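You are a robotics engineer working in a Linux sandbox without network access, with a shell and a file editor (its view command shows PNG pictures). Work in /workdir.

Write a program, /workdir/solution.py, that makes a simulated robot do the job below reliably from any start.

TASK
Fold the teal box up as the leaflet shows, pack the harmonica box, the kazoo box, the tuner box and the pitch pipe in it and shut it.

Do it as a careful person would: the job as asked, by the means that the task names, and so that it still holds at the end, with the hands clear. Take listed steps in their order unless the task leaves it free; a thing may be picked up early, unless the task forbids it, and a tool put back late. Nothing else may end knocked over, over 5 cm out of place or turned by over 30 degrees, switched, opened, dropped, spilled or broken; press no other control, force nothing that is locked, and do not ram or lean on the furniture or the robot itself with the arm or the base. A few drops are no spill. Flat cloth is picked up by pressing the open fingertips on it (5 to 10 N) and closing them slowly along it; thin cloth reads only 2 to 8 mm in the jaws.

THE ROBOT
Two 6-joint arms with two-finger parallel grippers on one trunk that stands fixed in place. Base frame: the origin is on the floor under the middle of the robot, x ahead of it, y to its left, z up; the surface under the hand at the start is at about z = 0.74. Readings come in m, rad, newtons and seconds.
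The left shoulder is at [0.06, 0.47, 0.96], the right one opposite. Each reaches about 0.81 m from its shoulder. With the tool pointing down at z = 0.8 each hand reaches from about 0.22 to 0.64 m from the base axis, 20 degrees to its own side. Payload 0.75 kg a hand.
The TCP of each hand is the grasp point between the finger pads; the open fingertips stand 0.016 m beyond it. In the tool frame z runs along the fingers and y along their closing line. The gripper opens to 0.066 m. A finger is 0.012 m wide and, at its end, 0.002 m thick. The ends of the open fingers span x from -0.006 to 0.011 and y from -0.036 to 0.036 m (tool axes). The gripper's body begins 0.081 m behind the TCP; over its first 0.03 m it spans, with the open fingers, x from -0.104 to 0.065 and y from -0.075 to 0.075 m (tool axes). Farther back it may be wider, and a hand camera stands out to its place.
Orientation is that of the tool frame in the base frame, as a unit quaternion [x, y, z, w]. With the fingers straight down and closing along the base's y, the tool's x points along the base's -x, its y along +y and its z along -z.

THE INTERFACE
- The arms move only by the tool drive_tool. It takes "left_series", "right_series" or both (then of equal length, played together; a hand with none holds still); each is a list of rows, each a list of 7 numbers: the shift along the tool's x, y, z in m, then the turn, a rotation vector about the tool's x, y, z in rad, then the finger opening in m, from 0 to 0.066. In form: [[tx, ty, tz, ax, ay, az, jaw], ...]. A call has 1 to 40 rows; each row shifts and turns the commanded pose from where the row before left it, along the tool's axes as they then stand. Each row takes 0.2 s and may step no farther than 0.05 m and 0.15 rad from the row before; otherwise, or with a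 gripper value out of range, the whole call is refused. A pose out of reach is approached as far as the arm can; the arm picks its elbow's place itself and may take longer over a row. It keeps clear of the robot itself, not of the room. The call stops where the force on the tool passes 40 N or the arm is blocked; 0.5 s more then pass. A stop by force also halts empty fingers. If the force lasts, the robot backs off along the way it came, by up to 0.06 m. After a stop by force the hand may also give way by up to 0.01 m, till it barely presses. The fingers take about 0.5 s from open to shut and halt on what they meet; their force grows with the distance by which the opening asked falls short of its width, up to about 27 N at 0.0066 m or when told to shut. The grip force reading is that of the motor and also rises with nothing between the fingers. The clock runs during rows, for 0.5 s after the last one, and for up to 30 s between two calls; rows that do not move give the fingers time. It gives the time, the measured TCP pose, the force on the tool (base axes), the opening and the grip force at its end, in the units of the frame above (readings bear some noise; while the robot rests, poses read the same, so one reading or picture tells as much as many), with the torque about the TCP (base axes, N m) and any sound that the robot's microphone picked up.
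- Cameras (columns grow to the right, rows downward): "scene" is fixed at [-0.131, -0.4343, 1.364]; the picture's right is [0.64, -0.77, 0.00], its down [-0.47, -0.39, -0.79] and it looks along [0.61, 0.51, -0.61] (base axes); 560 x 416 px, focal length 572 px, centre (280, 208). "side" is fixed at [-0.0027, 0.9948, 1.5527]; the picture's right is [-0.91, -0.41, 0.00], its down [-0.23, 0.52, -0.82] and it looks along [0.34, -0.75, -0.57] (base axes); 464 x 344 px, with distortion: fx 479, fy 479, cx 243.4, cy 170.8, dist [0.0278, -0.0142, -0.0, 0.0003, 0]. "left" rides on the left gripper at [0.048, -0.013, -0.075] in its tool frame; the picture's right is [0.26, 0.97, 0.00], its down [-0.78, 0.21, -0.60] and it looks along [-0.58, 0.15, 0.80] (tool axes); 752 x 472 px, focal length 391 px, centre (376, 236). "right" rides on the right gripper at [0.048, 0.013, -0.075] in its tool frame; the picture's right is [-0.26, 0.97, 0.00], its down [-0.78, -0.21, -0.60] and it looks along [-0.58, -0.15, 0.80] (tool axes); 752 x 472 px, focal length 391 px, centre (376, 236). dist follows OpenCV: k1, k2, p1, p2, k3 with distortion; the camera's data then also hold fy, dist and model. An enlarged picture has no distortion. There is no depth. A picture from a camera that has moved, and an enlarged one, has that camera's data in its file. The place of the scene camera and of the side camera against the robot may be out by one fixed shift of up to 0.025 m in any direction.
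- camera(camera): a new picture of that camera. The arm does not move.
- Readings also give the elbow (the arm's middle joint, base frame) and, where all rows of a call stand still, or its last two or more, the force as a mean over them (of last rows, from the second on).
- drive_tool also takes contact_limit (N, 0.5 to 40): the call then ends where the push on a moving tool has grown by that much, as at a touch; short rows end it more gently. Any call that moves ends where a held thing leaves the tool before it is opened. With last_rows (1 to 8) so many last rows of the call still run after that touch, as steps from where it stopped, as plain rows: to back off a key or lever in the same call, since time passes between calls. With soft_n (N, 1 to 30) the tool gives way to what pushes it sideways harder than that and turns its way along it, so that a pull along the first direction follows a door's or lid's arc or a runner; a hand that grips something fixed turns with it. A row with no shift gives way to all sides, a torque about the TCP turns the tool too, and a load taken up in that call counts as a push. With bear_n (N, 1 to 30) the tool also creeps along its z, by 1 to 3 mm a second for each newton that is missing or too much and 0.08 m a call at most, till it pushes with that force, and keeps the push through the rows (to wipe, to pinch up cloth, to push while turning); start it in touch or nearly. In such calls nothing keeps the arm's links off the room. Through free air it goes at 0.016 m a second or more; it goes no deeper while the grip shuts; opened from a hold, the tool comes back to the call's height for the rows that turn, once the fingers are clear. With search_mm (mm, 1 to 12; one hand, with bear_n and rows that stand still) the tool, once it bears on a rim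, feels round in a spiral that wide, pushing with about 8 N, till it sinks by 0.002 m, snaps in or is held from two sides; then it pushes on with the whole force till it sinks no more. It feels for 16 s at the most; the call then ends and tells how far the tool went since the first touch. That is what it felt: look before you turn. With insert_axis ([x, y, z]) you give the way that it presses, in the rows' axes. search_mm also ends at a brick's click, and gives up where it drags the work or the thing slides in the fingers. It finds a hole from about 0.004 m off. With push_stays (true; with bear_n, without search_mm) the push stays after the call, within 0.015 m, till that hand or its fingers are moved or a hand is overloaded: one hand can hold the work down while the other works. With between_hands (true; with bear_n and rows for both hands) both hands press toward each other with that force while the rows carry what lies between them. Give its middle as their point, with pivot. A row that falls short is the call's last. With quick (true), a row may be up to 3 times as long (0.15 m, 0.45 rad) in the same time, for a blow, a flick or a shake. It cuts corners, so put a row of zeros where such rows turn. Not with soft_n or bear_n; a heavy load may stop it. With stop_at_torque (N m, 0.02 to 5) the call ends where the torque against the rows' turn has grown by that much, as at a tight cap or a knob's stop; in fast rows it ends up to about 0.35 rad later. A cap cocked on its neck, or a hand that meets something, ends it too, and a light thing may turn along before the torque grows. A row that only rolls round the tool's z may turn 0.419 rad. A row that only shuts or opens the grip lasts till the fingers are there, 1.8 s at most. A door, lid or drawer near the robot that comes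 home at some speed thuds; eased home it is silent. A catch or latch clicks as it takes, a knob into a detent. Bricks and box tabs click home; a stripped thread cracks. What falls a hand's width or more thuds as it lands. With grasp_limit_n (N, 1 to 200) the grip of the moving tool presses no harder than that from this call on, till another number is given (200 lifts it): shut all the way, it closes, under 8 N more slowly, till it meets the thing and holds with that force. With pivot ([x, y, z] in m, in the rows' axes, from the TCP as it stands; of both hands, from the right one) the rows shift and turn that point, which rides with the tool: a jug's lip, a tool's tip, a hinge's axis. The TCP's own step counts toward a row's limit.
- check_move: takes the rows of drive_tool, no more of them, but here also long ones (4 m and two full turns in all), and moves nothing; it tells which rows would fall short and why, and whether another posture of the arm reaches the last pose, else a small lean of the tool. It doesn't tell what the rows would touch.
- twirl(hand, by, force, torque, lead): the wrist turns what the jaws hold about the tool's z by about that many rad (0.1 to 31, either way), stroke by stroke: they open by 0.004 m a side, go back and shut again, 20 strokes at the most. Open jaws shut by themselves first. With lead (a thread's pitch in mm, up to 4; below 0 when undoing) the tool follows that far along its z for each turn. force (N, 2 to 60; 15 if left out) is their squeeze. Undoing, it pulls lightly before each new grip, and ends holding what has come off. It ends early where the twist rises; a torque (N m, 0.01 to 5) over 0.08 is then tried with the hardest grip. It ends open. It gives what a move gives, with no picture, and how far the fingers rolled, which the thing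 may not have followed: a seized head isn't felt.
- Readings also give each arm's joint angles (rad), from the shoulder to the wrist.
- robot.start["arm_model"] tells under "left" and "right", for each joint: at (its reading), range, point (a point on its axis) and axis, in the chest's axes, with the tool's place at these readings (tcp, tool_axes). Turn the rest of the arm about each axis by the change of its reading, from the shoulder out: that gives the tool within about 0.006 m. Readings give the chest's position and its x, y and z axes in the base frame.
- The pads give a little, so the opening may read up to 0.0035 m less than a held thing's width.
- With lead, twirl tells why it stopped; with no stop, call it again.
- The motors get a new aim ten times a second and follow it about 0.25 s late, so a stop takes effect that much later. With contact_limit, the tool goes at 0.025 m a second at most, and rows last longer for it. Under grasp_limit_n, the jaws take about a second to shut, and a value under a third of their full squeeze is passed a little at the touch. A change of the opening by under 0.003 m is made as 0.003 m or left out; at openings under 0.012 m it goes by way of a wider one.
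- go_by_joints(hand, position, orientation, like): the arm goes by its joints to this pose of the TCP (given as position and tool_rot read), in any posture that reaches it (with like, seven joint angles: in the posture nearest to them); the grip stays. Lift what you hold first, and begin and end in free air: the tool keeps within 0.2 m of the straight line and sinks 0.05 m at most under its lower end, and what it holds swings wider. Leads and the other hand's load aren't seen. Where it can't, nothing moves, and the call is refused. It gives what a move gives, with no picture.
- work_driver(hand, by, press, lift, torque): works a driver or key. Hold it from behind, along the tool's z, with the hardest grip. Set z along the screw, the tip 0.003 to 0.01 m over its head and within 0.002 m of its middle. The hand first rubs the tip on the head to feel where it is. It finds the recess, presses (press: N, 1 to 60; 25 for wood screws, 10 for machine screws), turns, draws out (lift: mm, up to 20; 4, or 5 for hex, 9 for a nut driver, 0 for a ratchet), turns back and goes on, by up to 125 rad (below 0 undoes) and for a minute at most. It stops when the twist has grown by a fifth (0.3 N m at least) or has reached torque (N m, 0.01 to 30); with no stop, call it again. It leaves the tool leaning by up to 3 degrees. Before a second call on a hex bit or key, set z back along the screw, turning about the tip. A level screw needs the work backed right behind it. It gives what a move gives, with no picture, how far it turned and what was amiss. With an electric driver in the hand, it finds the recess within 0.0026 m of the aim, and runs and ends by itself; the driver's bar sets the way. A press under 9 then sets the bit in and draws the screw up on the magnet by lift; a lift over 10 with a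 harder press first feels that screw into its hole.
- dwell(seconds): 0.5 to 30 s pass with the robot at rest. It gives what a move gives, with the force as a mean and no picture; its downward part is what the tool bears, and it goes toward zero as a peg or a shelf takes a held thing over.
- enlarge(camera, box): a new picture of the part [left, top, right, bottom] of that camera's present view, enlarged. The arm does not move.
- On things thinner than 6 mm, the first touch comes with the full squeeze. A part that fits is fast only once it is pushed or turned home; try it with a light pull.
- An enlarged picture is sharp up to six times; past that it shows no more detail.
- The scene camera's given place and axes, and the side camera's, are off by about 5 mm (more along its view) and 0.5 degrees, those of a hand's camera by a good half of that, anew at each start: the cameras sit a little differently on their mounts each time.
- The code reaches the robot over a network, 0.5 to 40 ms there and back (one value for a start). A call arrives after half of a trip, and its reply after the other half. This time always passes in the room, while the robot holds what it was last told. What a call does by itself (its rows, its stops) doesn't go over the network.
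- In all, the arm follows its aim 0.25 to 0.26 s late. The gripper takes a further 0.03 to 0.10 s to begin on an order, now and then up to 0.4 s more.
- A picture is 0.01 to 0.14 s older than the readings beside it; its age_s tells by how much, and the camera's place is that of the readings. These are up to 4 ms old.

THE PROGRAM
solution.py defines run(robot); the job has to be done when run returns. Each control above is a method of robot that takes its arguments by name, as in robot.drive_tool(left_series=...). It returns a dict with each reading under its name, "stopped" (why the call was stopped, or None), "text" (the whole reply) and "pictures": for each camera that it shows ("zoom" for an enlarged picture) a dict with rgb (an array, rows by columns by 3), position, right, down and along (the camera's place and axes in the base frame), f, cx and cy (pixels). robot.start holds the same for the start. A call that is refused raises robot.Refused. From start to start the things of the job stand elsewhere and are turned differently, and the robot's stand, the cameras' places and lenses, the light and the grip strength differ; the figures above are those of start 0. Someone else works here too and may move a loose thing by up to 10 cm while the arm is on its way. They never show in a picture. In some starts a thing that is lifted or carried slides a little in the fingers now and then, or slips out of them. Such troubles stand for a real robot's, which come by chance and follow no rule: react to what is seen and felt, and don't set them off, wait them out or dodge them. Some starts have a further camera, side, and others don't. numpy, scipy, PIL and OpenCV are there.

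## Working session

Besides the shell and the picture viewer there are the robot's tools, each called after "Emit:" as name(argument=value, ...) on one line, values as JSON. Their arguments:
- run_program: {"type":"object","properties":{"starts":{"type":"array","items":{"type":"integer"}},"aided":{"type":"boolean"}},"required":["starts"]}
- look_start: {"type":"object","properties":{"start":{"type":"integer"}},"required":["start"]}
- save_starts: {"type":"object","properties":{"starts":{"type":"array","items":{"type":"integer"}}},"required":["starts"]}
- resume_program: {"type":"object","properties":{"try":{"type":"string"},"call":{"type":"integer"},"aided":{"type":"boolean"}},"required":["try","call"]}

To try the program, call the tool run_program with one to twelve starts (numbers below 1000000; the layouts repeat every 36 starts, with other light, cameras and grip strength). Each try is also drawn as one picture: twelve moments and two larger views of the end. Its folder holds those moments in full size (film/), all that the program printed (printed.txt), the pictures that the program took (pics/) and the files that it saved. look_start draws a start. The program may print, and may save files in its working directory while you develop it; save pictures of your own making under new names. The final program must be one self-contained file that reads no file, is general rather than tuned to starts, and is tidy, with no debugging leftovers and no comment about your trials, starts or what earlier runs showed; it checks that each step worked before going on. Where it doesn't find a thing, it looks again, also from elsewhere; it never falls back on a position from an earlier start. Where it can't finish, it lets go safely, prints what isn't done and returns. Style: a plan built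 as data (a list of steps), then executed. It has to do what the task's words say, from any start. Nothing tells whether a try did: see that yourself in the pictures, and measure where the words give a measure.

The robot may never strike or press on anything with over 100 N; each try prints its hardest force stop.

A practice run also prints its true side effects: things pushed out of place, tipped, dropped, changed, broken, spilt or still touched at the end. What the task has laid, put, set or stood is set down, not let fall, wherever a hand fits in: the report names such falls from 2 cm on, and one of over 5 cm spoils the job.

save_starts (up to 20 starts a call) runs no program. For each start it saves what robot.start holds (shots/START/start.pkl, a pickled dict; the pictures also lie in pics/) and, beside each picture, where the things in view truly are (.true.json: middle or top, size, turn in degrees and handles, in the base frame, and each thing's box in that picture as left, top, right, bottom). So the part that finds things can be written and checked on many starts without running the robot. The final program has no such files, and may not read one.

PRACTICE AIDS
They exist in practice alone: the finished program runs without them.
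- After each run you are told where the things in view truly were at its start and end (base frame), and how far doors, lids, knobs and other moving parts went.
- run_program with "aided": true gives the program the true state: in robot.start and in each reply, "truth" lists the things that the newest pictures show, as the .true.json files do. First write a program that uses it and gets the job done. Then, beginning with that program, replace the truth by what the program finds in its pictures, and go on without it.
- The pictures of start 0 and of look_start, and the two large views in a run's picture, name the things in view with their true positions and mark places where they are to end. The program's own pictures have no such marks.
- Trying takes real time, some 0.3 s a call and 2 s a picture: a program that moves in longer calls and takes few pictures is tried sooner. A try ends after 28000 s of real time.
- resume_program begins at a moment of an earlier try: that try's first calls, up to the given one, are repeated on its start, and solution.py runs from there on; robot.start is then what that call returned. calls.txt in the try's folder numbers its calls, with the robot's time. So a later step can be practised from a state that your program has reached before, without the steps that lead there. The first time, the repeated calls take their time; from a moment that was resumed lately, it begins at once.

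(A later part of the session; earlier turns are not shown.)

```bash
cd /workdir && wc -l solution.py && cmp solution.py final_062.py && echo same && grep -n "#D" solution.py | head; ls runs | tail -5; head -60 solution.py
```

```text
1896 solution.py
same
061_start60
061_start61
061_start75
061_start85
061_start89
"""Fold the teal mailer box, pack the four goods in it and shut it.

The job is the list PLAN at the end of this file. Each step looks at the box with a hand's camera, acts, and looks
again to see that it has worked. The box's frame has its origin in the middle of the floor, x toward the right side
(away from the robot) and y toward the lid. Lengths in that frame are in mm and angles in degrees.
"""
import re
from collections import namedtuple

import cv2
import numpy as np
from scipy.spatial.transform import Rotation as Rot

# ---- the arms ----

HANDS = ('left', 'right')
UP = np.array([0.0, 0.0, 1.0])
DOWN = np.diag([-1.0, 1.0, -1.0])
OPEN = 0.066
JOINTS = [0, 1, 3, 4, 5, 6]


def turn(v):
    v = np.asarray(v, float)
    a = np.sqrt(v @ v)
    if a < 1e-12:
        return np.eye(3)
    x, y, z = v / a
    K = np.array([[0, -z, y], [z, 0, -x], [-y, x, 0]])
    return np.eye(3) + np.sin(a) * K + (1 - np.cos(a)) * K @ K


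def turn_of(R):
    return Rot.from_matrix(R).as_rotvec()


def unit(v):
    v = np.asarray(v, float)
    return v / np.linalg.norm(v)


def Rx(deg):
    return turn([np.radians(deg), 0, 0])


def Ry(deg):
    return turn([0, np.radians(deg), 0])


def Rz(deg):
    return turn([0, 0, np.radians(deg)])


def halves(row):
    shift, spin = np.array(row[:3]) / 2, np.array(row[3:6]) / 2
    return [[float(x) for x in np.r_[t, spin, row[6]]] for t in (shift, turn(spin).T @ shift)]


class Unreachable(Exception):
    pass
```

Emit:
run_program(starts=[26,27,28,29,30,31,32,33,34,35])

```text
start 26: the program ran to its end; ended at 564 s after 612 calls; force stops 0; side effects: none; picture: runs/062_start26/film.png
truly, at the start (base frame, m): teal box middle [0.477, 0.229, 0.741], turned 23.0 degrees; harmonica box middle [0.522, -0.192, 0.759], turned -1.0 degrees; teal box inside top [0.477, 0.231, 0.743], turned 23.0 degrees; kazoo box middle [0.52, -0.119, 0.759], turned 2.0 degrees; tuner box middle [0.523, -0.267, 0.759], turned -4.0 degrees; pitch pipe middle [0.519, -0.042, 0.757], turned 1.0 degrees; teal box left side middle [0.366, 0.183, 0.741], turned to 0.0 degrees (shut 90.0, open 0.0); teal box left front ear middle [0.406, 0.088, 0.741], turned to -0.0 degrees (shut 90.0, open 0.0); teal box left back ear middle [0.328, 0.275, 0.741], turned to 0.0 degrees (shut 90.0, open 0.0); goods board middle [0.521, -0.152, 0.744], turned 1.0 degrees; teal box left lid wing middle [0.299, 0.371, 0.741], turned to 0.0 degrees (shut 90.0, open 0.0); teal box front wall middle [0.516, 0.136, 0.741], turned to -0.0 degrees (shut 90.0, open 0.0); teal box back wall middle [0.439, 0.322, 0.741], turned to -0.0 degrees (shut 90.0, open 0.0); teal box wall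 top middle [0.527, 0.111, 0.741], turned to -0.0 degrees (shut 90.0, open 0.0); teal box inner wall middle [0.537, 0.086, 0.741], turned to -0.0 degrees (shut 90.0, open 0.0)
truly, at the end (base frame, m): teal box middle [0.374, 0.201, 0.742], turned 0.0 degrees; harmonica box middle [0.522, -0.192, 0.759], turned -1.0 degrees; teal box inside top [0.374, 0.203, 0.743], turned 0.0 degrees; kazoo box middle [0.52, -0.119, 0.759], turned 2.0 degrees; tuner box middle [0.523, -0.267, 0.759], turned -4.0 degrees; pitch pipe middle [0.519, -0.042, 0.757], turned 1.0 degrees; teal box left lid wing middle [0.265, 0.401, 0.742], turned to 0.1 degrees (shut 90.0, open 0.0); teal box left back ear middle [0.27, 0.301, 0.765], turned to -11.2 degrees (shut 90.0, open 0.0); teal box lid middle [0.376, 0.397, 0.741], turned to 0.0 degrees (shut 90.0, open 0.0); teal box lid flap middle [0.376, 0.488, 0.741], turned to -0.0 degrees (shut 90.0, open 0.0); teal box back wall middle [0.375, 0.302, 0.742], turned to 0.0 degrees (shut 90.0, open 0.0); goods board middle [0.521, -0.152, 0.744], turned 1.0 degrees; teal box left side middle [0.275, 0.202, 0.766], turned to 83.2 degrees (shut 90.0, open 0.0); teal box right back ear middle [0.479, 0.3, 0.765], turned to -9.0 degrees (shut 90.0, open 0.0); teal box right lid wing middle [0.486, 0.399, 0.742], turned to 0.3 degrees (shut 90.0, open 0.0); recorder foot joint middle [0.38, 0.63, 0.762], turned -90.0 degrees
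truly, parts that move: teal box left side turns from 90 (shut) to 0 (open) degrees: 0 at the start, 0 to 148.1 on the way, 83.2 at the end; teal box left front ear turns from 90 (shut) to 0 (open) degrees: -0 at the start, -24 to -0 on the way, -11.6 at the end; teal box left back ear turns from 90 (shut) to 0 (open) degrees: 0 at the start, -24.1 to 0.1 on the way, -11.2 at the end; teal box left lid wing turns from 90 (shut) to 0 (open) degrees: 0 at the start, 0 to 0.1 on the way, 0.1 at the end; teal box front wall turns from 90 (shut) to 0 (open) degrees: -0 at the start, -2.4 to 0.4 on the way, -0.2 at the end; teal box back wall turns from 90 (shut) to 0 (open) degrees: -0 at the start, -0.6 to 0.3 on the way, 0 at the end; teal box wall top turns from 90 (shut) to 0 (open) degrees: -0 at the start, -0.1 to 0.7 on the way, 0.1 at the end; teal box inner wall turns from 90 (shut) to 0 (open) degrees: -0 at the start, -0 to 1.5 on the way, 0.1 at the end
Could not turn the left front ear in: left hand would fall short: row 14, 15, 16, 17, 18, 19, 20, 21, 22, 23, 24, 25, 26, 27, 28, 29, 30, 31, 32, 33, 34, 35, 36, 37, 38, 39 (row 14: the arm would meet the other arm; short by 0.004 m and 0.052 rad; another posture of the arm reaches the last pose)
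Could not turn the left front ear in: left hand would fall short: row 13, 14, 15, 16, 17, 18, 19, 20, 21, 22, 23, 24, 25, 26, 27, 28, 29, 30, 31, 32, 33, 34, 35, 36, 37, 38, 39 (row 13: the arm would meet the other arm; short by 0.003 m and 0.07 rad; another posture of the arm reaches the last pose)
Could not turn the left front ear in: left hand would fall short: row 13, 14, 15, 16, 17, 18, 19, 20, 21, 22, 23, 24, 25, 26, 27, 28, 29, 30, 31, 32, 33, 34, 35, 36, 37, 38, 39 (row 13: the arm would meet the other arm; short by 0.003 m and 0.07 rad; another posture of the arm reaches the last pose)
Could not turn the left front ear in: left hand would fall short: row 14, 15, 16, 17, 18, 19, 20, 21, 22, 23, 24, 25, 26, 27, 28, 29, 30, 31, 32, 33, 34, 35, 36, 37, 38, 39 (row 14: the arm would meet the other arm; short by 0.003 m and 0.052 rad; another posture of the arm reaches the last pose)
Not done: turn the left front ear in; turn the right front ear in; bend the inner wall; raise the front wall and roll the inner wall over; press the tabs home; turn the left back ear in; turn the right back ear in; fold the left wing; fold the right wing; fold the flap; raise the back wall; pack the harmonica box; pack the kazoo box; pack the tuner box; pack the pitch pipe; see that all is packed; shut the lid.

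start 27: the program ran to its end; ended at 1360 s after 1485 calls; force stops 2, the hardest at 40 N; side effects: none; picture: runs/062_start27/film.png
truly, at the start (base frame, m): teal box middle [0.467, 0.195, 0.741], turned -8.0 degrees; harmonica box middle [0.442, -0.086, 0.759], turned 88.0 degrees; teal box inside top [0.467, 0.197, 0.743], turned -8.0 degrees; kazoo box middle [0.369, -0.085, 0.759], turned 91.0 degrees; tuner box middle [0.517, -0.086, 0.759], turned 85.0 degrees; pitch pipe middle [0.292, -0.085, 0.757], turned 90.0 degrees; goods board middle [0.402, -0.085, 0.744], turned 90.0 degrees; teal box left side middle [0.348, 0.213, 0.741], turned to 0.0 degrees (shut 90.0, open 0.0); teal box left front ear middle [0.333, 0.112, 0.741], turned to -0.0 degrees (shut 90.0, open 0.0); teal box front wall middle [0.452, 0.096, 0.741], turned to -0.0 degrees (shut 90.0, open 0.0); teal box wall top middle [0.448, 0.069, 0.741], turned to -0.0 degrees (shut 90.0, open 0.0); teal box left back ear middle [0.363, 0.312, 0.741], turned to 0.0 degrees (shut 90.0, open 0.0); teal box inner wall middle [0.444, 0.042, 0.741], turned to 0.0 degrees (shut 90.0, open 0.0); teal box back wall middle [0.482, 0.295, 0.741], turned to -0.0 degrees (shut 90.0, open 0.0); teal box right side middle [0.586, 0.178, 0.741], turned to 0.0 degrees (shut 90.0, open 0.0); teal box right front ear middle [0.571, 0.076, 0.741], turned to -0.0 degrees (shut 90.0, open 0.0)
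truly, at the end (base frame, m): teal box middle [0.36, 0.091, 0.741], turned -20.0 degrees; teal box inside top [0.361, 0.092, 0.743], turned -20.0 degrees; kazoo box middle [0.367, 0.09, 0.754], turned 70.0 degrees; tuner box middle [0.329, 0.142, 0.754], turned 72.0 degrees; pitch pipe middle [0.305, 0.076, 0.752], turned 99.0 degrees; goods board middle [0.402, -0.085, 0.744], turned 90.0 degrees; teal box left back ear middle [0.32, 0.184, 0.766], turned to 89.5 degrees (shut 90.0, open 0.0); teal box wall top middle [0.335, 0.022, 0.789], turned to 91.9 degrees (shut 90.0, open 0.0); teal box right front ear middle [0.398, -0.001, 0.766], turned to 89.6 degrees (shut 90.0, open 0.0); teal box front wall middle [0.334, 0.019, 0.766], turned to 89.4 degrees (shut 90.0, open 0.0); recorder foot joint middle [0.33, 0.68, 0.762], turned -90.0 degrees; teal box inner wall middle [0.336, 0.025, 0.766], turned to 87.2 degrees (shut 90.0, open 0.0); teal box back wall middle [0.387, 0.163, 0.766], turned to 89.0 degrees (shut 90.0, open 0.0); teal box lid flap middle [0.337, 0.029, 0.763], turned to 86.3 degrees (shut 90.0, open 0.0); teal box left lid wing middle [0.275, 0.126, 0.768], turned to 90.9 degrees (shut 90.0, open 0.0); teal box left front ear middle [0.271, 0.045, 0.766], turned to 89.6 degrees (shut 90.0, open 0.0)
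truly, parts that move: teal box left side turns from 90 (shut) to 0 (open) degrees: 0 at the start, 0 to 146.6 on the way, 89.5 at the end; teal box left front ear turns from 90 (shut) to 0 (open) degrees: -0 at the start, -19.9 to 145.1 on the way, 89.6 at the end; teal box front wall turns from 90 (shut) to 0 (open) degrees: -0 at the start, -3.4 to 93.2 on the way, 89.4 at the end; teal box wall top turns from 90 (shut) to 0 (open) degrees: -0 at the start, -0.1 to 93.2 on the way, 91.9 at the end; teal box left back ear turns from 90 (shut) to 0 (open) degrees: 0 at the start, -20 to 170.2 on the way, 89.5 at the end; teal box inner wall turns from 90 (shut) to 0 (open) degrees: 0 at the start, -0.3 to 109.4 on the way, 87.2 at the end; teal box back wall turns from 90 (shut) to 0 (open) degrees: -0 at the start, -1.3 to 90.5 on the way, 89 at the end; teal box right side turns from 90 (shut) to 0 (open) degrees: 0 at the start, 0 to 146.5 on the way, 89.5 at the end
The box is folded, packed and shut.

start 28: the program ran to its end; ended at 1376 s after 1493 calls; force stops 1, the hardest at 40 N; side effects: none; picture: runs/062_start28/film.png
truly, at the start (base frame, m): teal box middle [0.369, 0.058, 0.741], turned -11.0 degrees; harmonica box middle [0.375, -0.253, 0.759], turned -82.0 degrees; teal box inside top [0.369, 0.059, 0.743], turned -11.0 degrees; kazoo box middle [0.447, -0.241, 0.759], turned -79.0 degrees; tuner box middle [0.301, -0.265, 0.759], turned -85.0 degrees; pitch pipe middle [0.523, -0.229, 0.757], turned -81.0 degrees; goods board middle [0.414, -0.247, 0.744], turned -81.0 degrees; teal box left side middle [0.25, 0.08, 0.741], turned to 0.0 degrees (shut 90.0, open 0.0); teal box left front ear middle [0.231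, -0.02, 0.741], turned to -0.0 degrees (shut 90.0, open 0.0); teal box front wall middle [0.35, -0.041, 0.741], turned to -0.0 degrees (shut 90.0, open 0.0); teal box wall top middle [0.345, -0.068, 0.741], turned to -0.0 degrees (shut 90.0, open 0.0); teal box inner wall middle [0.34, -0.095, 0.741], turned to 0.0 degrees (shut 90.0, open 0.0); teal box left back ear middle [0.269, 0.179, 0.741], turned to 0.0 degrees (shut 90.0, open 0.0); teal box back wall middle [0.388, 0.156, 0.741], turned to -0.0 degrees (shut 90.0, open 0.0); teal box right side middle [0.487, 0.035, 0.741], turned to 0.0 degrees (shut 90.0, open 0.0); teal box right front ear middle [0.468, -0.066, 0.741], turned to -0.0 degrees (shut 90.0, open 0.0)
truly, at the end (base frame, m): teal box middle [0.358, 0.088, 0.741], turned -20.0 degrees; harmonica box middle [0.408, 0.072, 0.754], turned -110.0 degrees; teal box inside top [0.359, 0.09, 0.743], turned -20.0 degrees; kazoo box middle [0.366, 0.089, 0.754], turned -110.0 degrees; tuner box middle [0.326, 0.136, 0.754], turned -110.0 degrees; pitch pipe middle [0.302, 0.074, 0.752], turned -39.0 degrees; goods board middle [0.414, -0.247, 0.744], turned -81.0 degrees; recorder foot joint middle [0.327, 0.542, 0.762], turned -90.0 degrees; recorder middle joint middle [0.265, 0.617, 0.76], turned -90.0 degrees; recorder rest middle [0.298, 0.617, 0.746], turned -90.0 degrees; recorder head joint middle [0.328, 0.658, 0.763], turned -90.0 degrees; teal box wall top middle [0.333, 0.019, 0.789], turned to 92.0 degrees (shut 90.0, open 0.0); teal box left back ear middle [0.319, 0.181, 0.766], turned to 89.5 degrees (shut 90.0, open 0.0); teal box front wall middle [0.332, 0.016, 0.766], turned to 89.4 degrees (shut 90.0, open 0.0); teal box inner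 wall middle [0.334, 0.023, 0.766], turned to 87.2 degrees (shut 90.0, open 0.0); teal box lid flap middle [0.336, 0.027, 0.763], turned to 86.7 degrees (shut 90.0, open 0.0)
truly, parts that move: teal box left side turns from 90 (shut) to 0 (open) degrees: 0 at the start, 0 to 147.9 on the way, 89.5 at the end; teal box left front ear turns from 90 (shut) to 0 (open) degrees: -0 at the start, -23.8 to 146.9 on the way, 89.6 at the end; teal box front wall turns from 90 (shut) to 0 (open) degrees: -0 at the start, -4.9 to 94.2 on the way, 89.4 at the end; teal box wall top turns from 90 (shut) to 0 (open) degrees: -0 at the start, -0.1 to 95.3 on the way, 92 at the end; teal box inner wall turns from 90 (shut) to 0 (open) degrees: 0 at the start, -1.1 to 110.6 on the way, 87.2 at the end; teal box left back ear turns from 90 (shut) to 0 (open) degrees: 0 at the start, -23.9 to 169.2 on the way, 89.5 at the end; teal box back wall turns from 90 (shut) to 0 (open) degrees: -0 at the start, -1.2 to 90.5 on the way, 89.3 at the end; teal box right side turns from 90 (shut) to 0 (open) degrees: 0 at the start, 0 to 147.5 on the way, 89.5 at the end
The box is folded, packed and shut.

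start 29: the program ran to its end; ended at 1447 s after 1602 calls; force stops 1, the hardest at 40 N; side effects: none; picture: runs/062_start29/film.png
truly, at the start (base frame, m): teal box middle [0.517, 0.25, 0.741], turned 10.0 degrees; harmonica box middle [0.445, -0.046, 0.759], turned -90.0 degrees; teal box inside top [0.516, 0.252, 0.743], turned 10.0 degrees; kazoo box middle [0.518, -0.044, 0.759], turned -87.0 degrees; tuner box middle [0.37, -0.048, 0.759], turned -93.0 degrees; pitch pipe middle [0.595, -0.042, 0.757], turned -88.0 degrees; goods board middle [0.485, -0.045, 0.744], turned -88.0 degrees; teal box left side middle [0.398, 0.228, 0.741], turned to 0.0 degrees (shut 90.0, open 0.0); teal box left back ear middle [0.38, 0.327, 0.741], turned to 0.0 degrees (shut 90.0, open 0.0); teal box left front ear middle [0.417, 0.127, 0.741], turned to -0.0 degrees (shut 90.0, open 0.0); teal box back wall middle [0.498, 0.349, 0.741], turned to -0.0 degrees (shut 90.0, open 0.0); teal box left lid wing middle [0.372, 0.426, 0.741], turned to 0.0 degrees (shut 90.0, open 0.0); teal box inner wall middle [0.545, 0.098, 0.741], turned to 0.0 degrees (shut 90.0, open 0.0); teal box front wall middle [0.535, 0.151, 0.741], turned to -0.0 degrees (shut 90.0, open 0.0); teal box wall top middle [0.54, 0.124, 0.741], turned to -0.0 degrees (shut 90.0, open 0.0); teal box lid middle [0.481, 0.443, 0.741], turned to 0.0 degrees (shut 90.0, open 0.0)
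truly, at the end (base frame, m): teal box middle [0.376, 0.129, 0.741], turned -20.0 degrees; harmonica box middle [0.429, 0.118, 0.754], turned -109.0 degrees; teal box inside top [0.377, 0.13, 0.743], turned -20.0 degrees; kazoo box middle [0.384, 0.126, 0.754], turned -109.0 degrees; tuner box middle [0.346, 0.179, 0.754], turned -111.0 degrees; pitch pipe middle [0.321, 0.115, 0.752], turned -16.0 degrees; teal box left back ear middle [0.336, 0.222, 0.766], turned to 89.5 degrees (shut 90.0, open 0.0); teal box back wall middle [0.402, 0.201, 0.766], turned to 89.1 degrees (shut 90.0, open 0.0); teal box left lid wing middle [0.29, 0.164, 0.768], turned to 89.0 degrees (shut 90.0, open 0.0); teal box left side middle [0.285, 0.162, 0.766], turned to 89.5 degrees (shut 90.0, open 0.0); goods board middle [0.489, -0.043, 0.744], turned -90.0 degrees; teal box lid middle [0.378, 0.134, 0.786], turned to 93.6 degrees (shut 90.0, open 0.0); teal box wall top middle [0.351, 0.06, 0.789], turned to 91.9 degrees (shut 90.0, open 0.0); teal box right front ear middle [0.414, 0.037, 0.766], turned to 89.6 degrees (shut 90.0, open 0.0); teal box front wall middle [0.35, 0.056, 0.766], turned to 89.4 degrees (shut 90.0, open 0.0); teal box right back ear middle [0.467, 0.174, 0.766], turned to 89.5 degrees (shut 90.0, open 0.0)
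truly, parts that move: teal box left side turns from 90 (shut) to 0 (open) degrees: 0 at the start, 0 to 147.4 on the way, 89.5 at the end; teal box left back ear turns from 90 (shut) to 0 (open) degrees: 0 at the start, -22.1 to 169 on the way, 89.5 at the end; teal box left front ear turns from 90 (shut) to 0 (open) degrees: -0 at the start, -21.9 to 145.1 on the way, 89.6 at the end; teal box back wall turns from 90 (shut) to 0 (open) degrees: -0 at the start, -1.4 to 90.5 on the way, 89.1 at the end; teal box left lid wing turns from 90 (shut) to 0 (open) degrees: 0 at the start, 0 to 162.3 on the way, 89 at the end; teal box inner wall turns from 90 (shut) to 0 (open) degrees: 0 at the start, -1.4 to 110.2 on the way, 87.3 at the end; teal box front wall turns from 90 (shut) to 0 (open) degrees: -0 at the start, -4.3 to 92.6 on the way, 89.4 at the end; teal box wall top turns from 90 (shut) to 0 (open) degrees: -0 at the start, -0.1 to 97.4 on the way, 91.9 at the end
The box is folded, packed and shut.

start 30: the program ran to its end; ended at 1484 s after 1659 calls; force stops 2, the hardest at 40 N; side effects: none; picture: runs/062_start30/film.png
truly, at the start (base frame, m): teal box middle [0.37, 0.16, 0.741], turned 21.0 degrees; harmonica box middle [0.378, -0.138, 0.759], turned -99.0 degrees; teal box inside top [0.369, 0.162, 0.743], turned 21.0 degrees; kazoo box middle [0.451, -0.147, 0.759], turned -96.0 degrees; tuner box middle [0.304, -0.128, 0.759], turned -102.0 degrees; pitch pipe middle [0.527, -0.157, 0.757], turned -98.0 degrees; goods board middle [0.418, -0.143, 0.744], turned -98.0 degrees; teal box left side middle [0.257, 0.117, 0.741], turned to 0.0 degrees (shut 90.0, open 0.0); teal box front wall middle [0.406,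 0.066, 0.741], turned to -0.0 degrees (shut 90.0, open 0.0); teal box back wall middle [0.334, 0.254, 0.741], turned to -0.0 degrees (shut 90.0, open 0.0); teal box left front ear middle [0.294, 0.021, 0.741], turned to -0.0 degrees (shut 90.0, open 0.0); teal box left back ear middle [0.222, 0.21, 0.741], turned to 0.0 degrees (shut 90.0, open 0.0); teal box wall top middle [0.416, 0.04, 0.741], turned to -0.0 degrees (shut 90.0, open 0.0); teal box inner wall middle [0.426, 0.015, 0.741], turned to -0.0 degrees (shut 90.0, open 0.0); teal box right side middle [0.483, 0.203, 0.741], turned to 0.0 degrees (shut 90.0, open 0.0); teal box right front ear middle [0.519, 0.108, 0.741], turned to -0.0 degrees (shut 90.0, open 0.0)
truly, at the end (base frame, m): teal box middle [0.363, 0.091, 0.741], turned -19.0 degrees; harmonica box middle [0.415, 0.074, 0.754], turned -107.0 degrees; teal box inside top [0.363, 0.092, 0.743], turned -19.0 degrees; kazoo box middle [0.371, 0.087, 0.754], turned -109.0 degrees; tuner box middle [0.332, 0.139, 0.754], turned -109.0 degrees; pitch pipe middle [0.307, 0.073, 0.752], turned -61.0 degrees; goods board middle [0.418, -0.143, 0.744], turned -98.0 degrees; recorder foot joint middle [0.33, 0.63, 0.762], turned -90.0 degrees; teal box left back ear middle [0.321, 0.183, 0.766], turned to 89.6 degrees (shut 90.0, open 0.0); teal box wall top middle [0.339, 0.021, 0.789], turned to 90.9 degrees (shut 90.0, open 0.0); teal box right front ear middle [0.403, -0.001, 0.766], turned to 89.6 degrees (shut 90.0, open 0.0); teal box front wall middle [0.338, 0.018, 0.766], turned to 89.4 degrees (shut 90.0, open 0.0); teal box inner wall middle [0.34, 0.025, 0.766], turned to 88.3 degrees (shut 90.0, open 0.0); teal box back wall middle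 [0.388, 0.163, 0.766], turned to 89.9 degrees (shut 90.0, open 0.0); teal box lid flap middle [0.341, 0.028, 0.763], turned to 87.4 degrees (shut 90.0, open 0.0); teal box left front ear middle [0.275, 0.043, 0.766], turned to 89.6 degrees (shut 90.0, open 0.0)
truly, parts that move: teal box left side turns from 90 (shut) to 0 (open) degrees: 0 at the start, 0 to 145.9 on the way, 89.5 at the end; teal box front wall turns from 90 (shut) to 0 (open) degrees: -0 at the start, -3.4 to 91.9 on the way, 89.4 at the end; teal box back wall turns from 90 (shut) to 0 (open) degrees: -0 at the start, -0.7 to 90.5 on the way, 89.9 at the end; teal box left front ear turns from 90 (shut) to 0 (open) degrees: -0 at the start, -18 to 145.8 on the way, 89.6 at the end; teal box left back ear turns from 90 (shut) to 0 (open) degrees: 0 at the start, -18.1 to 172 on the way, 89.6 at the end; teal box wall top turns from 90 (shut) to 0 (open) degrees: -0 at the start, -0.1 to 97.4 on the way, 90.9 at the end; teal box inner wall turns from 90 (shut) to 0 (open) degrees: -0 at the start, -0.2 to 110.8 on the way, 88.3 at the end; teal box right side turns from 90 (shut) to 0 (open) degrees: 0 at the start, 0 to 147 on the way, 89.4 at the end
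The box is folded, packed and shut.

start 31: the program ran to its end; ended at 1433 s after 1499 calls; force stops 3, the hardest at 40 N; side effects: none; picture: runs/062_start31/film.png
truly, at the start (base frame, m): teal box middle [0.474, 0.163, 0.741], turned -29.0 degrees; harmonica box middle [0.458, -0.153, 0.759], turned -89.0 degrees; teal box inside top [0.474, 0.164, 0.743], turned -29.0 degrees; kazoo box middle [0.531, -0.149, 0.759], turned -86.0 degrees; tuner box middle [0.383, -0.156, 0.759], turned -92.0 degrees; pitch pipe middle [0.608, -0.145, 0.757], turned -87.0 degrees; teal box left front ear middle [0.319, 0.131, 0.741], turned to -0.0 degrees (shut 90.0, open 0.0); teal box wall top middle [0.412, 0.05, 0.741], turned to -0.0 degrees (shut 90.0, open 0.0); teal box front wall middle [0.425, 0.075, 0.741], turned to -0.0 degrees (shut 90.0, open 0.0); teal box inner wall middle [0.399, 0.027, 0.741], turned to -0.0 degrees (shut 90.0, open 0.0); teal box left side middle [0.368, 0.221, 0.741], turned to 0.0 degrees (shut 90.0, open 0.0); teal box right front ear middle [0.53, 0.015, 0.741], turned to -0.0 degrees (shut 90.0, open 0.0); teal box left back ear middle [0.416, 0.309, 0.741], turned to 0.0 degrees (shut 90.0, open 0.0); teal box back wall middle [0.522, 0.251, 0.741], turned to -0.0 degrees (shut 90.0, open 0.0); teal box right side middle [0.579, 0.105, 0.741], turned to 0.0 degrees (shut 90.0, open 0.0); goods board middle [0.498, -0.151, 0.744], turned -87.0 degrees
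truly, at the end (base frame, m): teal box middle [0.35, 0.081, 0.741], turned -20.0 degrees; harmonica box middle [0.404, 0.068, 0.754], turned -110.0 degrees; teal box inside top [0.351, 0.082, 0.743], turned -20.0 degrees; kazoo box middle [0.357, 0.078, 0.754], turned -110.0 degrees; pitch pipe middle [0.295, 0.067, 0.752], turned -46.0 degrees; goods board middle [0.498, -0.151, 0.744], turned -87.0 degrees; recorder foot joint middle [0.38, 0.63, 0.762], turned -90.0 degrees; teal box wall top middle [0.325, 0.011, 0.789], turned to 91.6 degrees (shut 90.0, open 0.0); teal box left back ear middle [0.309, 0.173, 0.766], turned to 89.6 degrees (shut 90.0, open 0.0); teal box right front ear middle [0.389, -0.011, 0.766], turned to 89.6 degrees (shut 90.0, open 0.0); teal box front wall middle [0.324, 0.008, 0.766], turned to 89.4 degrees (shut 90.0, open 0.0); teal box inner wall middle [0.327, 0.015, 0.766], turned to 87.5 degrees (shut 90.0, open 0.0); teal box lid flap middle [0.328, 0.018, 0.763], turned to 87.3 degrees (shut 90.0, open 0.0); teal box back wall middle [0.376, 0.153, 0.766], turned to 89.9 degrees (shut 90.0, open 0.0); teal box left front ear middle [0.262, 0.034, 0.766], turned to 89.6 degrees (shut 90.0, open 0.0); recorder middle joint middle [0.317, 0.705, 0.76], turned -90.0 degrees
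truly, parts that move: teal box left front ear turns from 90 (shut) to 0 (open) degrees: -0 at the start, -25 to 146.4 on the way, 89.6 at the end; teal box wall top turns from 90 (shut) to 0 (open) degrees: -0 at the start, -0.1 to 91.8 on the way, 91.6 at the end; teal box front wall turns from 90 (shut) to 0 (open) degrees: -0 at the start, -3.9 to 91.8 on the way, 89.4 at the end; teal box inner wall turns from 90 (shut) to 0 (open) degrees: -0 at the start, -1.4 to 110.2 on the way, 87.5 at the end; teal box left side turns from 90 (shut) to 0 (open) degrees: 0 at the start, 0 to 148.5 on the way, 89.5 at the end; teal box right front ear turns from 90 (shut) to 0 (open) degrees: -0 at the start, -28 to 146.8 on the way, 89.6 at the end; teal box left back ear turns from 90 (shut) to 0 (open) degrees: 0 at the start, -25.1 to 169 on the way, 89.6 at the end; teal box back wall turns from 90 (shut) to 0 (open) degrees: -0 at the start, -1 to 90.5 on the way, 89.9 at the end
The box is folded, packed and shut.

start 32: the program ran to its end; ended at 1353 s after 1492 calls; force stops 1, the hardest at 40 N; side effects: none; picture: runs/062_start32/film.png
truly, at the start (base frame, m): teal box middle [0.388, 0.09, 0.741], turned -12.0 degrees; harmonica box middle [0.387, -0.232, 0.759], turned -100.0 degrees; teal box inside top [0.388, 0.092, 0.743], turned -12.0 degrees; kazoo box middle [0.459, -0.243, 0.759], turned -97.0 degrees; tuner box middle [0.313, -0.221, 0.759], turned -103.0 degrees; pitch pipe middle [0.536, -0.254, 0.757], turned -98.0 degrees; teal box front wall middle [0.367, -0.008, 0.741], turned to -0.0 degrees (shut 90.0, open 0.0); teal box wall top middle [0.361, -0.035, 0.741], turned to -0.0 degrees (shut 90.0, open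 0.0); teal box left side middle [0.27, 0.115, 0.741], turned to 0.0 degrees (shut 90.0, open 0.0); teal box inner wall middle [0.356, -0.062, 0.741], turned to 0.0 degrees (shut 90.0, open 0.0); teal box left front ear middle [0.249, 0.015, 0.741], turned to -0.0 degrees (shut 90.0, open 0.0); goods board middle [0.427, -0.238, 0.744], turned -98.0 degrees; teal box back wall middle [0.409, 0.189, 0.741], turned to -0.0 degrees (shut 90.0, open 0.0); teal box right side middle [0.506, 0.065, 0.741], turned to 0.0 degrees (shut 90.0, open 0.0); teal box right front ear middle [0.485, -0.035, 0.741], turned to -0.0 degrees (shut 90.0, open 0.0); teal box left back ear middle [0.291, 0.213, 0.741], turned to 0.0 degrees (shut 90.0, open 0.0)
truly, at the end (base frame, m): teal box middle [0.356, 0.081, 0.741], turned -21.0 degrees; harmonica box middle [0.408, 0.068, 0.754], turned -111.0 degrees; teal box inside top [0.357, 0.083, 0.743], turned -21.0 degrees; kazoo box middle [0.362, 0.078, 0.754], turned -111.0 degrees; tuner box middle [0.324, 0.131, 0.754], turned -111.0 degrees; pitch pipe middle [0.298, 0.068, 0.752], turned -54.0 degrees; goods board middle [0.427, -0.238, 0.744], turned -98.0 degrees; recorder foot joint middle [0.329, 0.536, 0.763], turned -90.0 degrees; recorder middle joint middle [0.266, 0.611, 0.76], turned -90.0 degrees; recorder rest middle [0.299, 0.612, 0.746], turned -90.0 degrees; recorder head joint middle [0.328, 0.653, 0.763], turned -90.0 degrees; teal box wall top middle [0.329, 0.013, 0.789], turned to 94.4 degrees (shut 90.0, open 0.0); teal box right front ear middle [0.392, -0.012, 0.766], turned to 89.6 degrees (shut 90.0, open 0.0); teal box left back ear middle [0.318, 0.175, 0.766], turned to 89.4 degrees (shut 90.0, open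 0.0); teal box front wall middle [0.328, 0.009, 0.766], turned to 89.4 degrees (shut 90.0, open 0.0); teal box inner wall middle [0.33, 0.016, 0.765], turned to 84.7 degrees (shut 90.0, open 0.0)
truly, parts that move: teal box front wall turns from 90 (shut) to 0 (open) degrees: -0 at the start, -5.3 to 93.1 on the way, 89.4 at the end; teal box wall top turns from 90 (shut) to 0 (open) degrees: -0 at the start, -0.1 to 97.2 on the way, 94.4 at the end; teal box left side turns from 90 (shut) to 0 (open) degrees: 0 at the start, 0 to 147.3 on the way, 89.7 at the end; teal box inner wall turns from 90 (shut) to 0 (open) degrees: 0 at the start, 0 to 109.2 on the way, 84.7 at the end; teal box left front ear turns from 90 (shut) to 0 (open) degrees: -0 at the start, -22.2 to 147.4 on the way, 89.6 at the end; teal box back wall turns from 90 (shut) to 0 (open) degrees: -0 at the start, -1.1 to 90.5 on the way, 87.5 at the end; teal box right side turns from 90 (shut) to 0 (open) degrees: 0 at the start, 0 to 144.8 on the way, 89.8 at the end; teal box right front ear turns from 90 (shut) to 0 (open) degrees: -0 at the start, -15.6 to 145 on the way, 89.6 at the end
The box is folded, packed and shut.

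start 33: the program ran to its end; ended at 1463 s after 1640 calls; force stops 1, the hardest at 40 N; side effects: none; picture: runs/062_start33/film.png
truly, at the start (base frame, m): teal box middle [0.45, 0.21, 0.741], turned 20.0 degrees; harmonica box middle [0.44, -0.085, 0.759], turned -93.0 degrees; teal box inside top [0.449, 0.211, 0.743], turned 20.0 degrees; kazoo box middle [0.513, -0.086, 0.759], turned -90.0 degrees; tuner box middle [0.365, -0.083, 0.759], turned -96.0 degrees; pitch pipe middle [0.59, -0.087, 0.757], turned -91.0 degrees; teal box left side middle [0.337, 0.168, 0.741], turned to 0.0 degrees (shut 90.0, open 0.0); teal box left back ear middle [0.303, 0.263, 0.741], turned to 0.0 degrees (shut 90.0, open 0.0); teal box back wall middle [0.416, 0.304, 0.741], turned to -0.0 degrees (shut 90.0, open 0.0); teal box left front ear middle [0.372, 0.072, 0.741], turned to -0.0 degrees (shut 90.0, open 0.0); teal box front wall middle [0.484, 0.115, 0.741], turned to -0.0 degrees (shut 90.0, open 0.0); teal box left lid wing middle [0.278, 0.359, 0.741], turned to 0.0 degrees (shut 90.0, open 0.0); teal box wall top middle [0.494, 0.089, 0.741], turned to -0.0 degrees (shut 90.0, open 0.0); teal box lid middle [0.383, 0.394, 0.741], turned to 0.0 degrees (shut 90.0, open 0.0); teal box right side middle [0.563, 0.251, 0.741], turned to 0.0 degrees (shut 90.0, open 0.0); teal box inner wall middle [0.503, 0.064, 0.741], turned to 0.0 degrees (shut 90.0, open 0.0)
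truly, at the end (base frame, m): teal box middle [0.361, 0.089, 0.741], turned -20.0 degrees; teal box inside top [0.361, 0.091, 0.743], turned -20.0 degrees; kazoo box middle [0.371, 0.088, 0.754], turned -109.0 degrees; tuner box middle [0.33, 0.138, 0.754], turned -108.0 degrees; pitch pipe middle [0.308, 0.073, 0.752], turned -56.0 degrees; goods board middle [0.481, -0.087, 0.744], turned -91.0 degrees; teal box left back ear middle [0.32, 0.182, 0.766], turned to 89.4 degrees (shut 90.0, open 0.0); teal box wall top middle [0.336, 0.02, 0.789], turned to 94.0 degrees (shut 90.0, open 0.0); teal box right front ear middle [0.4, -0.002, 0.766], turned to 89.6 degrees (shut 90.0, open 0.0); teal box front wall middle [0.335, 0.017, 0.766], turned to 89.4 degrees (shut 90.0, open 0.0); teal box inner wall middle [0.337, 0.024, 0.765], turned to 85.1 degrees (shut 90.0, open 0.0); teal box back wall middle [0.387, 0.162, 0.766], turned to 87.5 degrees (shut 90.0, open 0.0); teal box lid flap middle [0.339, 0.028, 0.763], turned to 84.6 degrees (shut 90.0, open 0.0); recorder foot joint middle [0.379, 0.68, 0.762], turned -90.0 degrees; teal box left front ear middle [0.273, 0.043, 0.766], turned to 89.6 degrees (shut 90.0, open 0.0); teal box left lid wing middle [0.276, 0.125, 0.768], turned to 90.5 degrees (shut 90.0, open 0.0)
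truly, parts that move: teal box left side turns from 90 (shut) to 0 (open) degrees: 0 at the start, 0 to 146.7 on the way, 89.7 at the end; teal box left back ear turns from 90 (shut) to 0 (open) degrees: 0 at the start, -20.7 to 172 on the way, 89.4 at the end; teal box back wall turns from 90 (shut) to 0 (open) degrees: -0 at the start, -1.4 to 90.5 on the way, 87.5 at the end; teal box left front ear turns from 90 (shut) to 0 (open) degrees: -0 at the start, -20.5 to 146.6 on the way, 89.6 at the end; teal box front wall turns from 90 (shut) to 0 (open) degrees: -0 at the start, -3.3 to 93.9 on the way, 89.4 at the end; teal box left lid wing turns from 90 (shut) to 0 (open) degrees: 0 at the start, 0 to 167 on the way, 90.5 at the end; teal box wall top turns from 90 (shut) to 0 (open) degrees: -0 at the start, -0 to 97.8 on the way, 94 at the end; teal box lid turns from 90 (shut) to 0 (open) degrees: 0 at the start, -0.4 to 95.1 on the way, 95.1 at the end
Could not raise the right side: the panel slips from the fingers
The box is folded, packed and shut.

start 34: the program ran to its end; ended at 1386 s after 1510 calls; force stops 1, the hardest at 40 N; side effects: none; picture: runs/062_start34/film.png
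truly, at the start (base frame, m): teal box middle [0.436, 0.098, 0.741], turned 31.0 degrees; harmonica box middle [0.434, -0.209, 0.759], turned -78.0 degrees; teal box inside top [0.435, 0.099, 0.743], turned 31.0 degrees; kazoo box middle [0.505, -0.191, 0.759], turned -75.0 degrees; tuner box middle [0.361, -0.227, 0.759], turned -81.0 degrees; pitch pipe middle [0.58, -0.172, 0.757], turned -76.0 degrees; goods board middle [0.473, -0.199, 0.744], turned -76.0 degrees; teal box left side middle [0.332, 0.036, 0.741], turned to 0.0 degrees (shut 90.0, open 0.0); teal box left back ear middle [0.281, 0.122, 0.741], turned to 0.0 degrees (shut 90.0, open 0.0); teal box back wall middle [0.384, 0.184, 0.741], turned to -0.0 degrees (shut 90.0, open 0.0); teal box left front ear middle [0.385, -0.052, 0.741], turned to -0.0 degrees (shut 90.0, open 0.0); teal box front wall middle [0.488, 0.011, 0.741], turned to -0.0 degrees (shut 90.0, open 0.0); teal box left lid wing middle [0.239, 0.212, 0.741], turned to 0.0 degrees (shut 90.0, open 0.0); teal box wall top middle [0.502, -0.012, 0.741], turned to -0.0 degrees (shut 90.0, open 0.0); teal box lid middle [0.335, 0.266, 0.741], turned to -0.0 degrees (shut 90.0, open 0.0); teal box inner wall middle [0.515, -0.035, 0.741], turned to -0.0 degrees (shut 90.0, open 0.0)
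truly, at the end (base frame, m): teal box middle [0.355, 0.088, 0.741], turned -20.0 degrees; kazoo box middle [0.362, 0.088, 0.754], turned -109.0 degrees; goods board middle [0.473, -0.199, 0.744], turned -76.0 degrees; recorder foot joint middle [0.379, 0.58, 0.762], turned -90.0 degrees; teal box wall top middle [0.33, 0.018, 0.789], turned to 94.2 degrees (shut 90.0, open 0.0); teal box right front ear middle [0.394, -0.004, 0.766], turned to 89.6 degrees (shut 90.0, open 0.0); teal box front wall middle [0.329, 0.015, 0.766], turned to 89.4 degrees (shut 90.0, open 0.0); recorder rest middle [0.35, 0.655, 0.746], turned -90.0 degrees; teal box inner wall middle [0.332, 0.022, 0.765], turned to 84.9 degrees (shut 90.0, open 0.0); teal box lid flap middle [0.333, 0.026, 0.765], turned to 85.2 degrees (shut 90.0, open 0.0); teal box back wall middle [0.382, 0.161, 0.766], turned to 87.5 degrees (shut 90.0, open 0.0); recorder head joint middle [0.379, 0.697, 0.763], turned -90.0 degrees; teal box left front ear middle [0.267, 0.041, 0.766], turned to 89.6 degrees (shut 90.0, open 0.0); teal box left lid wing middle [0.27, 0.123, 0.769], turned to 89.7 degrees (shut 90.0, open 0.0); teal box left side middle [0.264, 0.12, 0.766], turned to 89.7 degrees (shut 90.0, open 0.0); teal box lid middle [0.358, 0.094, 0.787], turned to 94.5 degrees (shut 90.0, open 0.0)
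truly, parts that move: teal box left side turns from 90 (shut) to 0 (open) degrees: 0 at the start, 0 to 145.1 on the way, 89.7 at the end; teal box left back ear turns from 90 (shut) to 0 (open) degrees: 0 at the start, -17.1 to 171.2 on the way, 89.4 at the end; teal box back wall turns from 90 (shut) to 0 (open) degrees: -0 at the start, -1.6 to 90.5 on the way, 87.5 at the end; teal box left front ear turns from 90 (shut) to 0 (open) degrees: -0 at the start, -16.9 to 145.4 on the way, 89.6 at the end; teal box front wall turns from 90 (shut) to 0 (open) degrees: -0 at the start, -4.4 to 92.2 on the way, 89.4 at the end; teal box left lid wing turns from 90 (shut) to 0 (open) degrees: 0 at the start, 0 to 164.7 on the way, 89.7 at the end; teal box wall top turns from 90 (shut) to 0 (open) degrees: -0 at the start, -0 to 95.1 on the way, 94.2 at the end; teal box lid turns from 90 (shut) to 0 (open) degrees: -0 at the start, -0.7 to 94.5 on the way, 94.5 at the end
The box is folded, packed and shut.

start 35: the program ran to its end; ended at 1452 s after 1596 calls; force stops 0; side effects: none; picture: runs/062_start35/film.png
truly, at the start (base frame, m): teal box middle [0.45, 0.138, 0.741], turned -14.0 degrees; harmonica box middle [0.431, -0.151, 0.759], turned -118.0 degrees; teal box inside top [0.451, 0.14, 0.743], turned -14.0 degrees; kazoo box middle [0.496, -0.184, 0.759], turned -115.0 degrees; tuner box middle [0.364, -0.117, 0.759], turned -121.0 degrees; pitch pipe middle [0.565, -0.219, 0.757], turned -117.0 degrees; teal box left side middle [0.333, 0.167, 0.741], turned to 0.0 degrees (shut 90.0, open 0.0); teal box left back ear middle [0.357, 0.265, 0.741], turned to 0.0 degrees (shut 90.0, open 0.0); teal box back wall middle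 [0.475, 0.236, 0.741], turned to -0.0 degrees (shut 90.0, open 0.0); teal box left front ear middle [0.309, 0.068, 0.741], turned to -0.0 degrees (shut 90.0, open 0.0); teal box front wall middle [0.426, 0.041, 0.741], turned to -0.0 degrees (shut 90.0, open 0.0); teal box wall top middle [0.419, 0.014, 0.741], turned to -0.0 degrees (shut 90.0, open 0.0); goods board middle [0.467, -0.169, 0.744], turned -117.0 degrees; teal box left lid wing middle [0.391, 0.358, 0.741], turned to 0.0 degrees (shut 90.0, open 0.0); teal box inner wall middle [0.413, -0.012, 0.741], turned to 0.0 degrees (shut 90.0, open 0.0); teal box lid middle [0.498, 0.329, 0.741], turned to 0.0 degrees (shut 90.0, open 0.0)
truly, at the end (base frame, m): teal box middle [0.358, 0.076, 0.741], turned -20.0 degrees; harmonica box middle [0.41, 0.067, 0.754], turned -109.0 degrees; kazoo box middle [0.368, 0.078, 0.754], turned -110.0 degrees; tuner box middle [0.329, 0.124, 0.754], turned -110.0 degrees; pitch pipe middle [0.304, 0.061, 0.752], turned -73.0 degrees; goods board middle [0.465, -0.168, 0.744], turned -117.0 degrees; recorder foot joint middle [0.38, 0.63, 0.762], turned -90.0 degrees; teal box wall top middle [0.333, 0.008, 0.789], turned to 93.2 degrees (shut 90.0, open 0.0); teal box right front ear middle [0.396, -0.016, 0.766], turned to 89.6 degrees (shut 90.0, open 0.0); teal box left back ear middle [0.318, 0.17, 0.766], turned to 89.5 degrees (shut 90.0, open 0.0); teal box front wall middle [0.332, 0.004, 0.766], turned to 89.4 degrees (shut 90.0, open 0.0); teal box inner wall middle [0.334, 0.011, 0.766], turned to 85.9 degrees (shut 90.0, open 0.0); teal box lid flap middle [0.335, 0.015, 0.763], turned to 85.8 degrees (shut 90.0, open 0.0); teal box back wall middle [0.385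, 0.149, 0.766], turned to 88.5 degrees (shut 90.0, open 0.0); teal box left front ear middle [0.27, 0.031, 0.766], turned to 89.6 degrees (shut 90.0, open 0.0); recorder middle joint middle [0.317, 0.705, 0.76], turned -90.0 degrees
truly, parts that move: teal box left side turns from 90 (shut) to 0 (open) degrees: 0 at the start, 0 to 149.9 on the way, 89.7 at the end; teal box left back ear turns from 90 (shut) to 0 (open) degrees: 0 at the start, -28.2 to 171.2 on the way, 89.5 at the end; teal box back wall turns from 90 (shut) to 0 (open) degrees: -0 at the start, -1.1 to 90.5 on the way, 88.5 at the end; teal box left front ear turns from 90 (shut) to 0 (open) degrees: -0 at the start, -28 to 146.1 on the way, 89.6 at the end; teal box front wall turns from 90 (shut) to 0 (open) degrees: -0 at the start, -4.4 to 92.1 on the way, 89.4 at the end; teal box wall top turns from 90 (shut) to 0 (open) degrees: -0 at the start, -0.2 to 97.3 on the way, 93.2 at the end; teal box left lid wing turns from 90 (shut) to 0 (open) degrees: 0 at the start, 0 to 165.8 on the way, 90.4 at the end; teal box inner wall turns from 90 (shut) to 0 (open) degrees: 0 at the start, -1.1 to 110.2 on the way, 85.9 at the end
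The box is folded, packed and shut.
```

```bash
cd /workdir && ls runs/062_start26 runs/062_start26/film && for s in 26 27 28 29 30 31 32 33 34 35; do echo "== $s"; cut -c1-200 runs/062_start$s/printed.txt; done
```

```text
runs/062_start26:
calls.txt
film
film.png
pics
printed.txt
solution.py

runs/062_start26/film:
00_0s.png
01_24s.png
02_51s.png
03_81s.png
04_109s.png
05_139s.png
06_178s.png
07_223s.png
08_282s.png
09_373s.png
10_460s.png
11_564s.png
== 26
Could not turn the left front ear in: left hand would fall short: row 14, 15, 16, 17, 18, 19, 20, 21, 22, 23, 24, 25, 26, 27, 28, 29, 30, 31, 32, 33, 34, 35, 36, 37, 38, 39 (row 14: the arm would meet
Could not turn the left front ear in: left hand would fall short: row 13, 14, 15, 16, 17, 18, 19, 20, 21, 22, 23, 24, 25, 26, 27, 28, 29, 30, 31, 32, 33, 34, 35, 36, 37, 38, 39 (row 13: the arm would 
Could not turn the left front ear in: left hand would fall short: row 13, 14, 15, 16, 17, 18, 19, 20, 21, 22, 23, 24, 25, 26, 27, 28, 29, 30, 31, 32, 33, 34, 35, 36, 37, 38, 39 (row 13: the arm would 
Could not turn the left front ear in: left hand would fall short: row 14, 15, 16, 17, 18, 19, 20, 21, 22, 23, 24, 25, 26, 27, 28, 29, 30, 31, 32, 33, 34, 35, 36, 37, 38, 39 (row 14: the arm would meet
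Not done: turn the left front ear in; turn the right front ear in; bend the inner wall; raise the front wall and roll the inner wall over; press the tabs home; turn the left back ear in; turn the righ
== 27
The box is folded, packed and shut.
== 28
The box is folded, packed and shut.
== 29
The box is folded, packed and shut.
== 30
The box is folded, packed and shut.
== 31
The box is folded, packed and shut.
== 32
The box is folded, packed and shut.
== 33
Could not raise the right side: the panel slips from the fingers
The box is folded, packed and shut.
== 34
The box is folded, packed and shut.
== 35
The box is folded, packed and shut.
```

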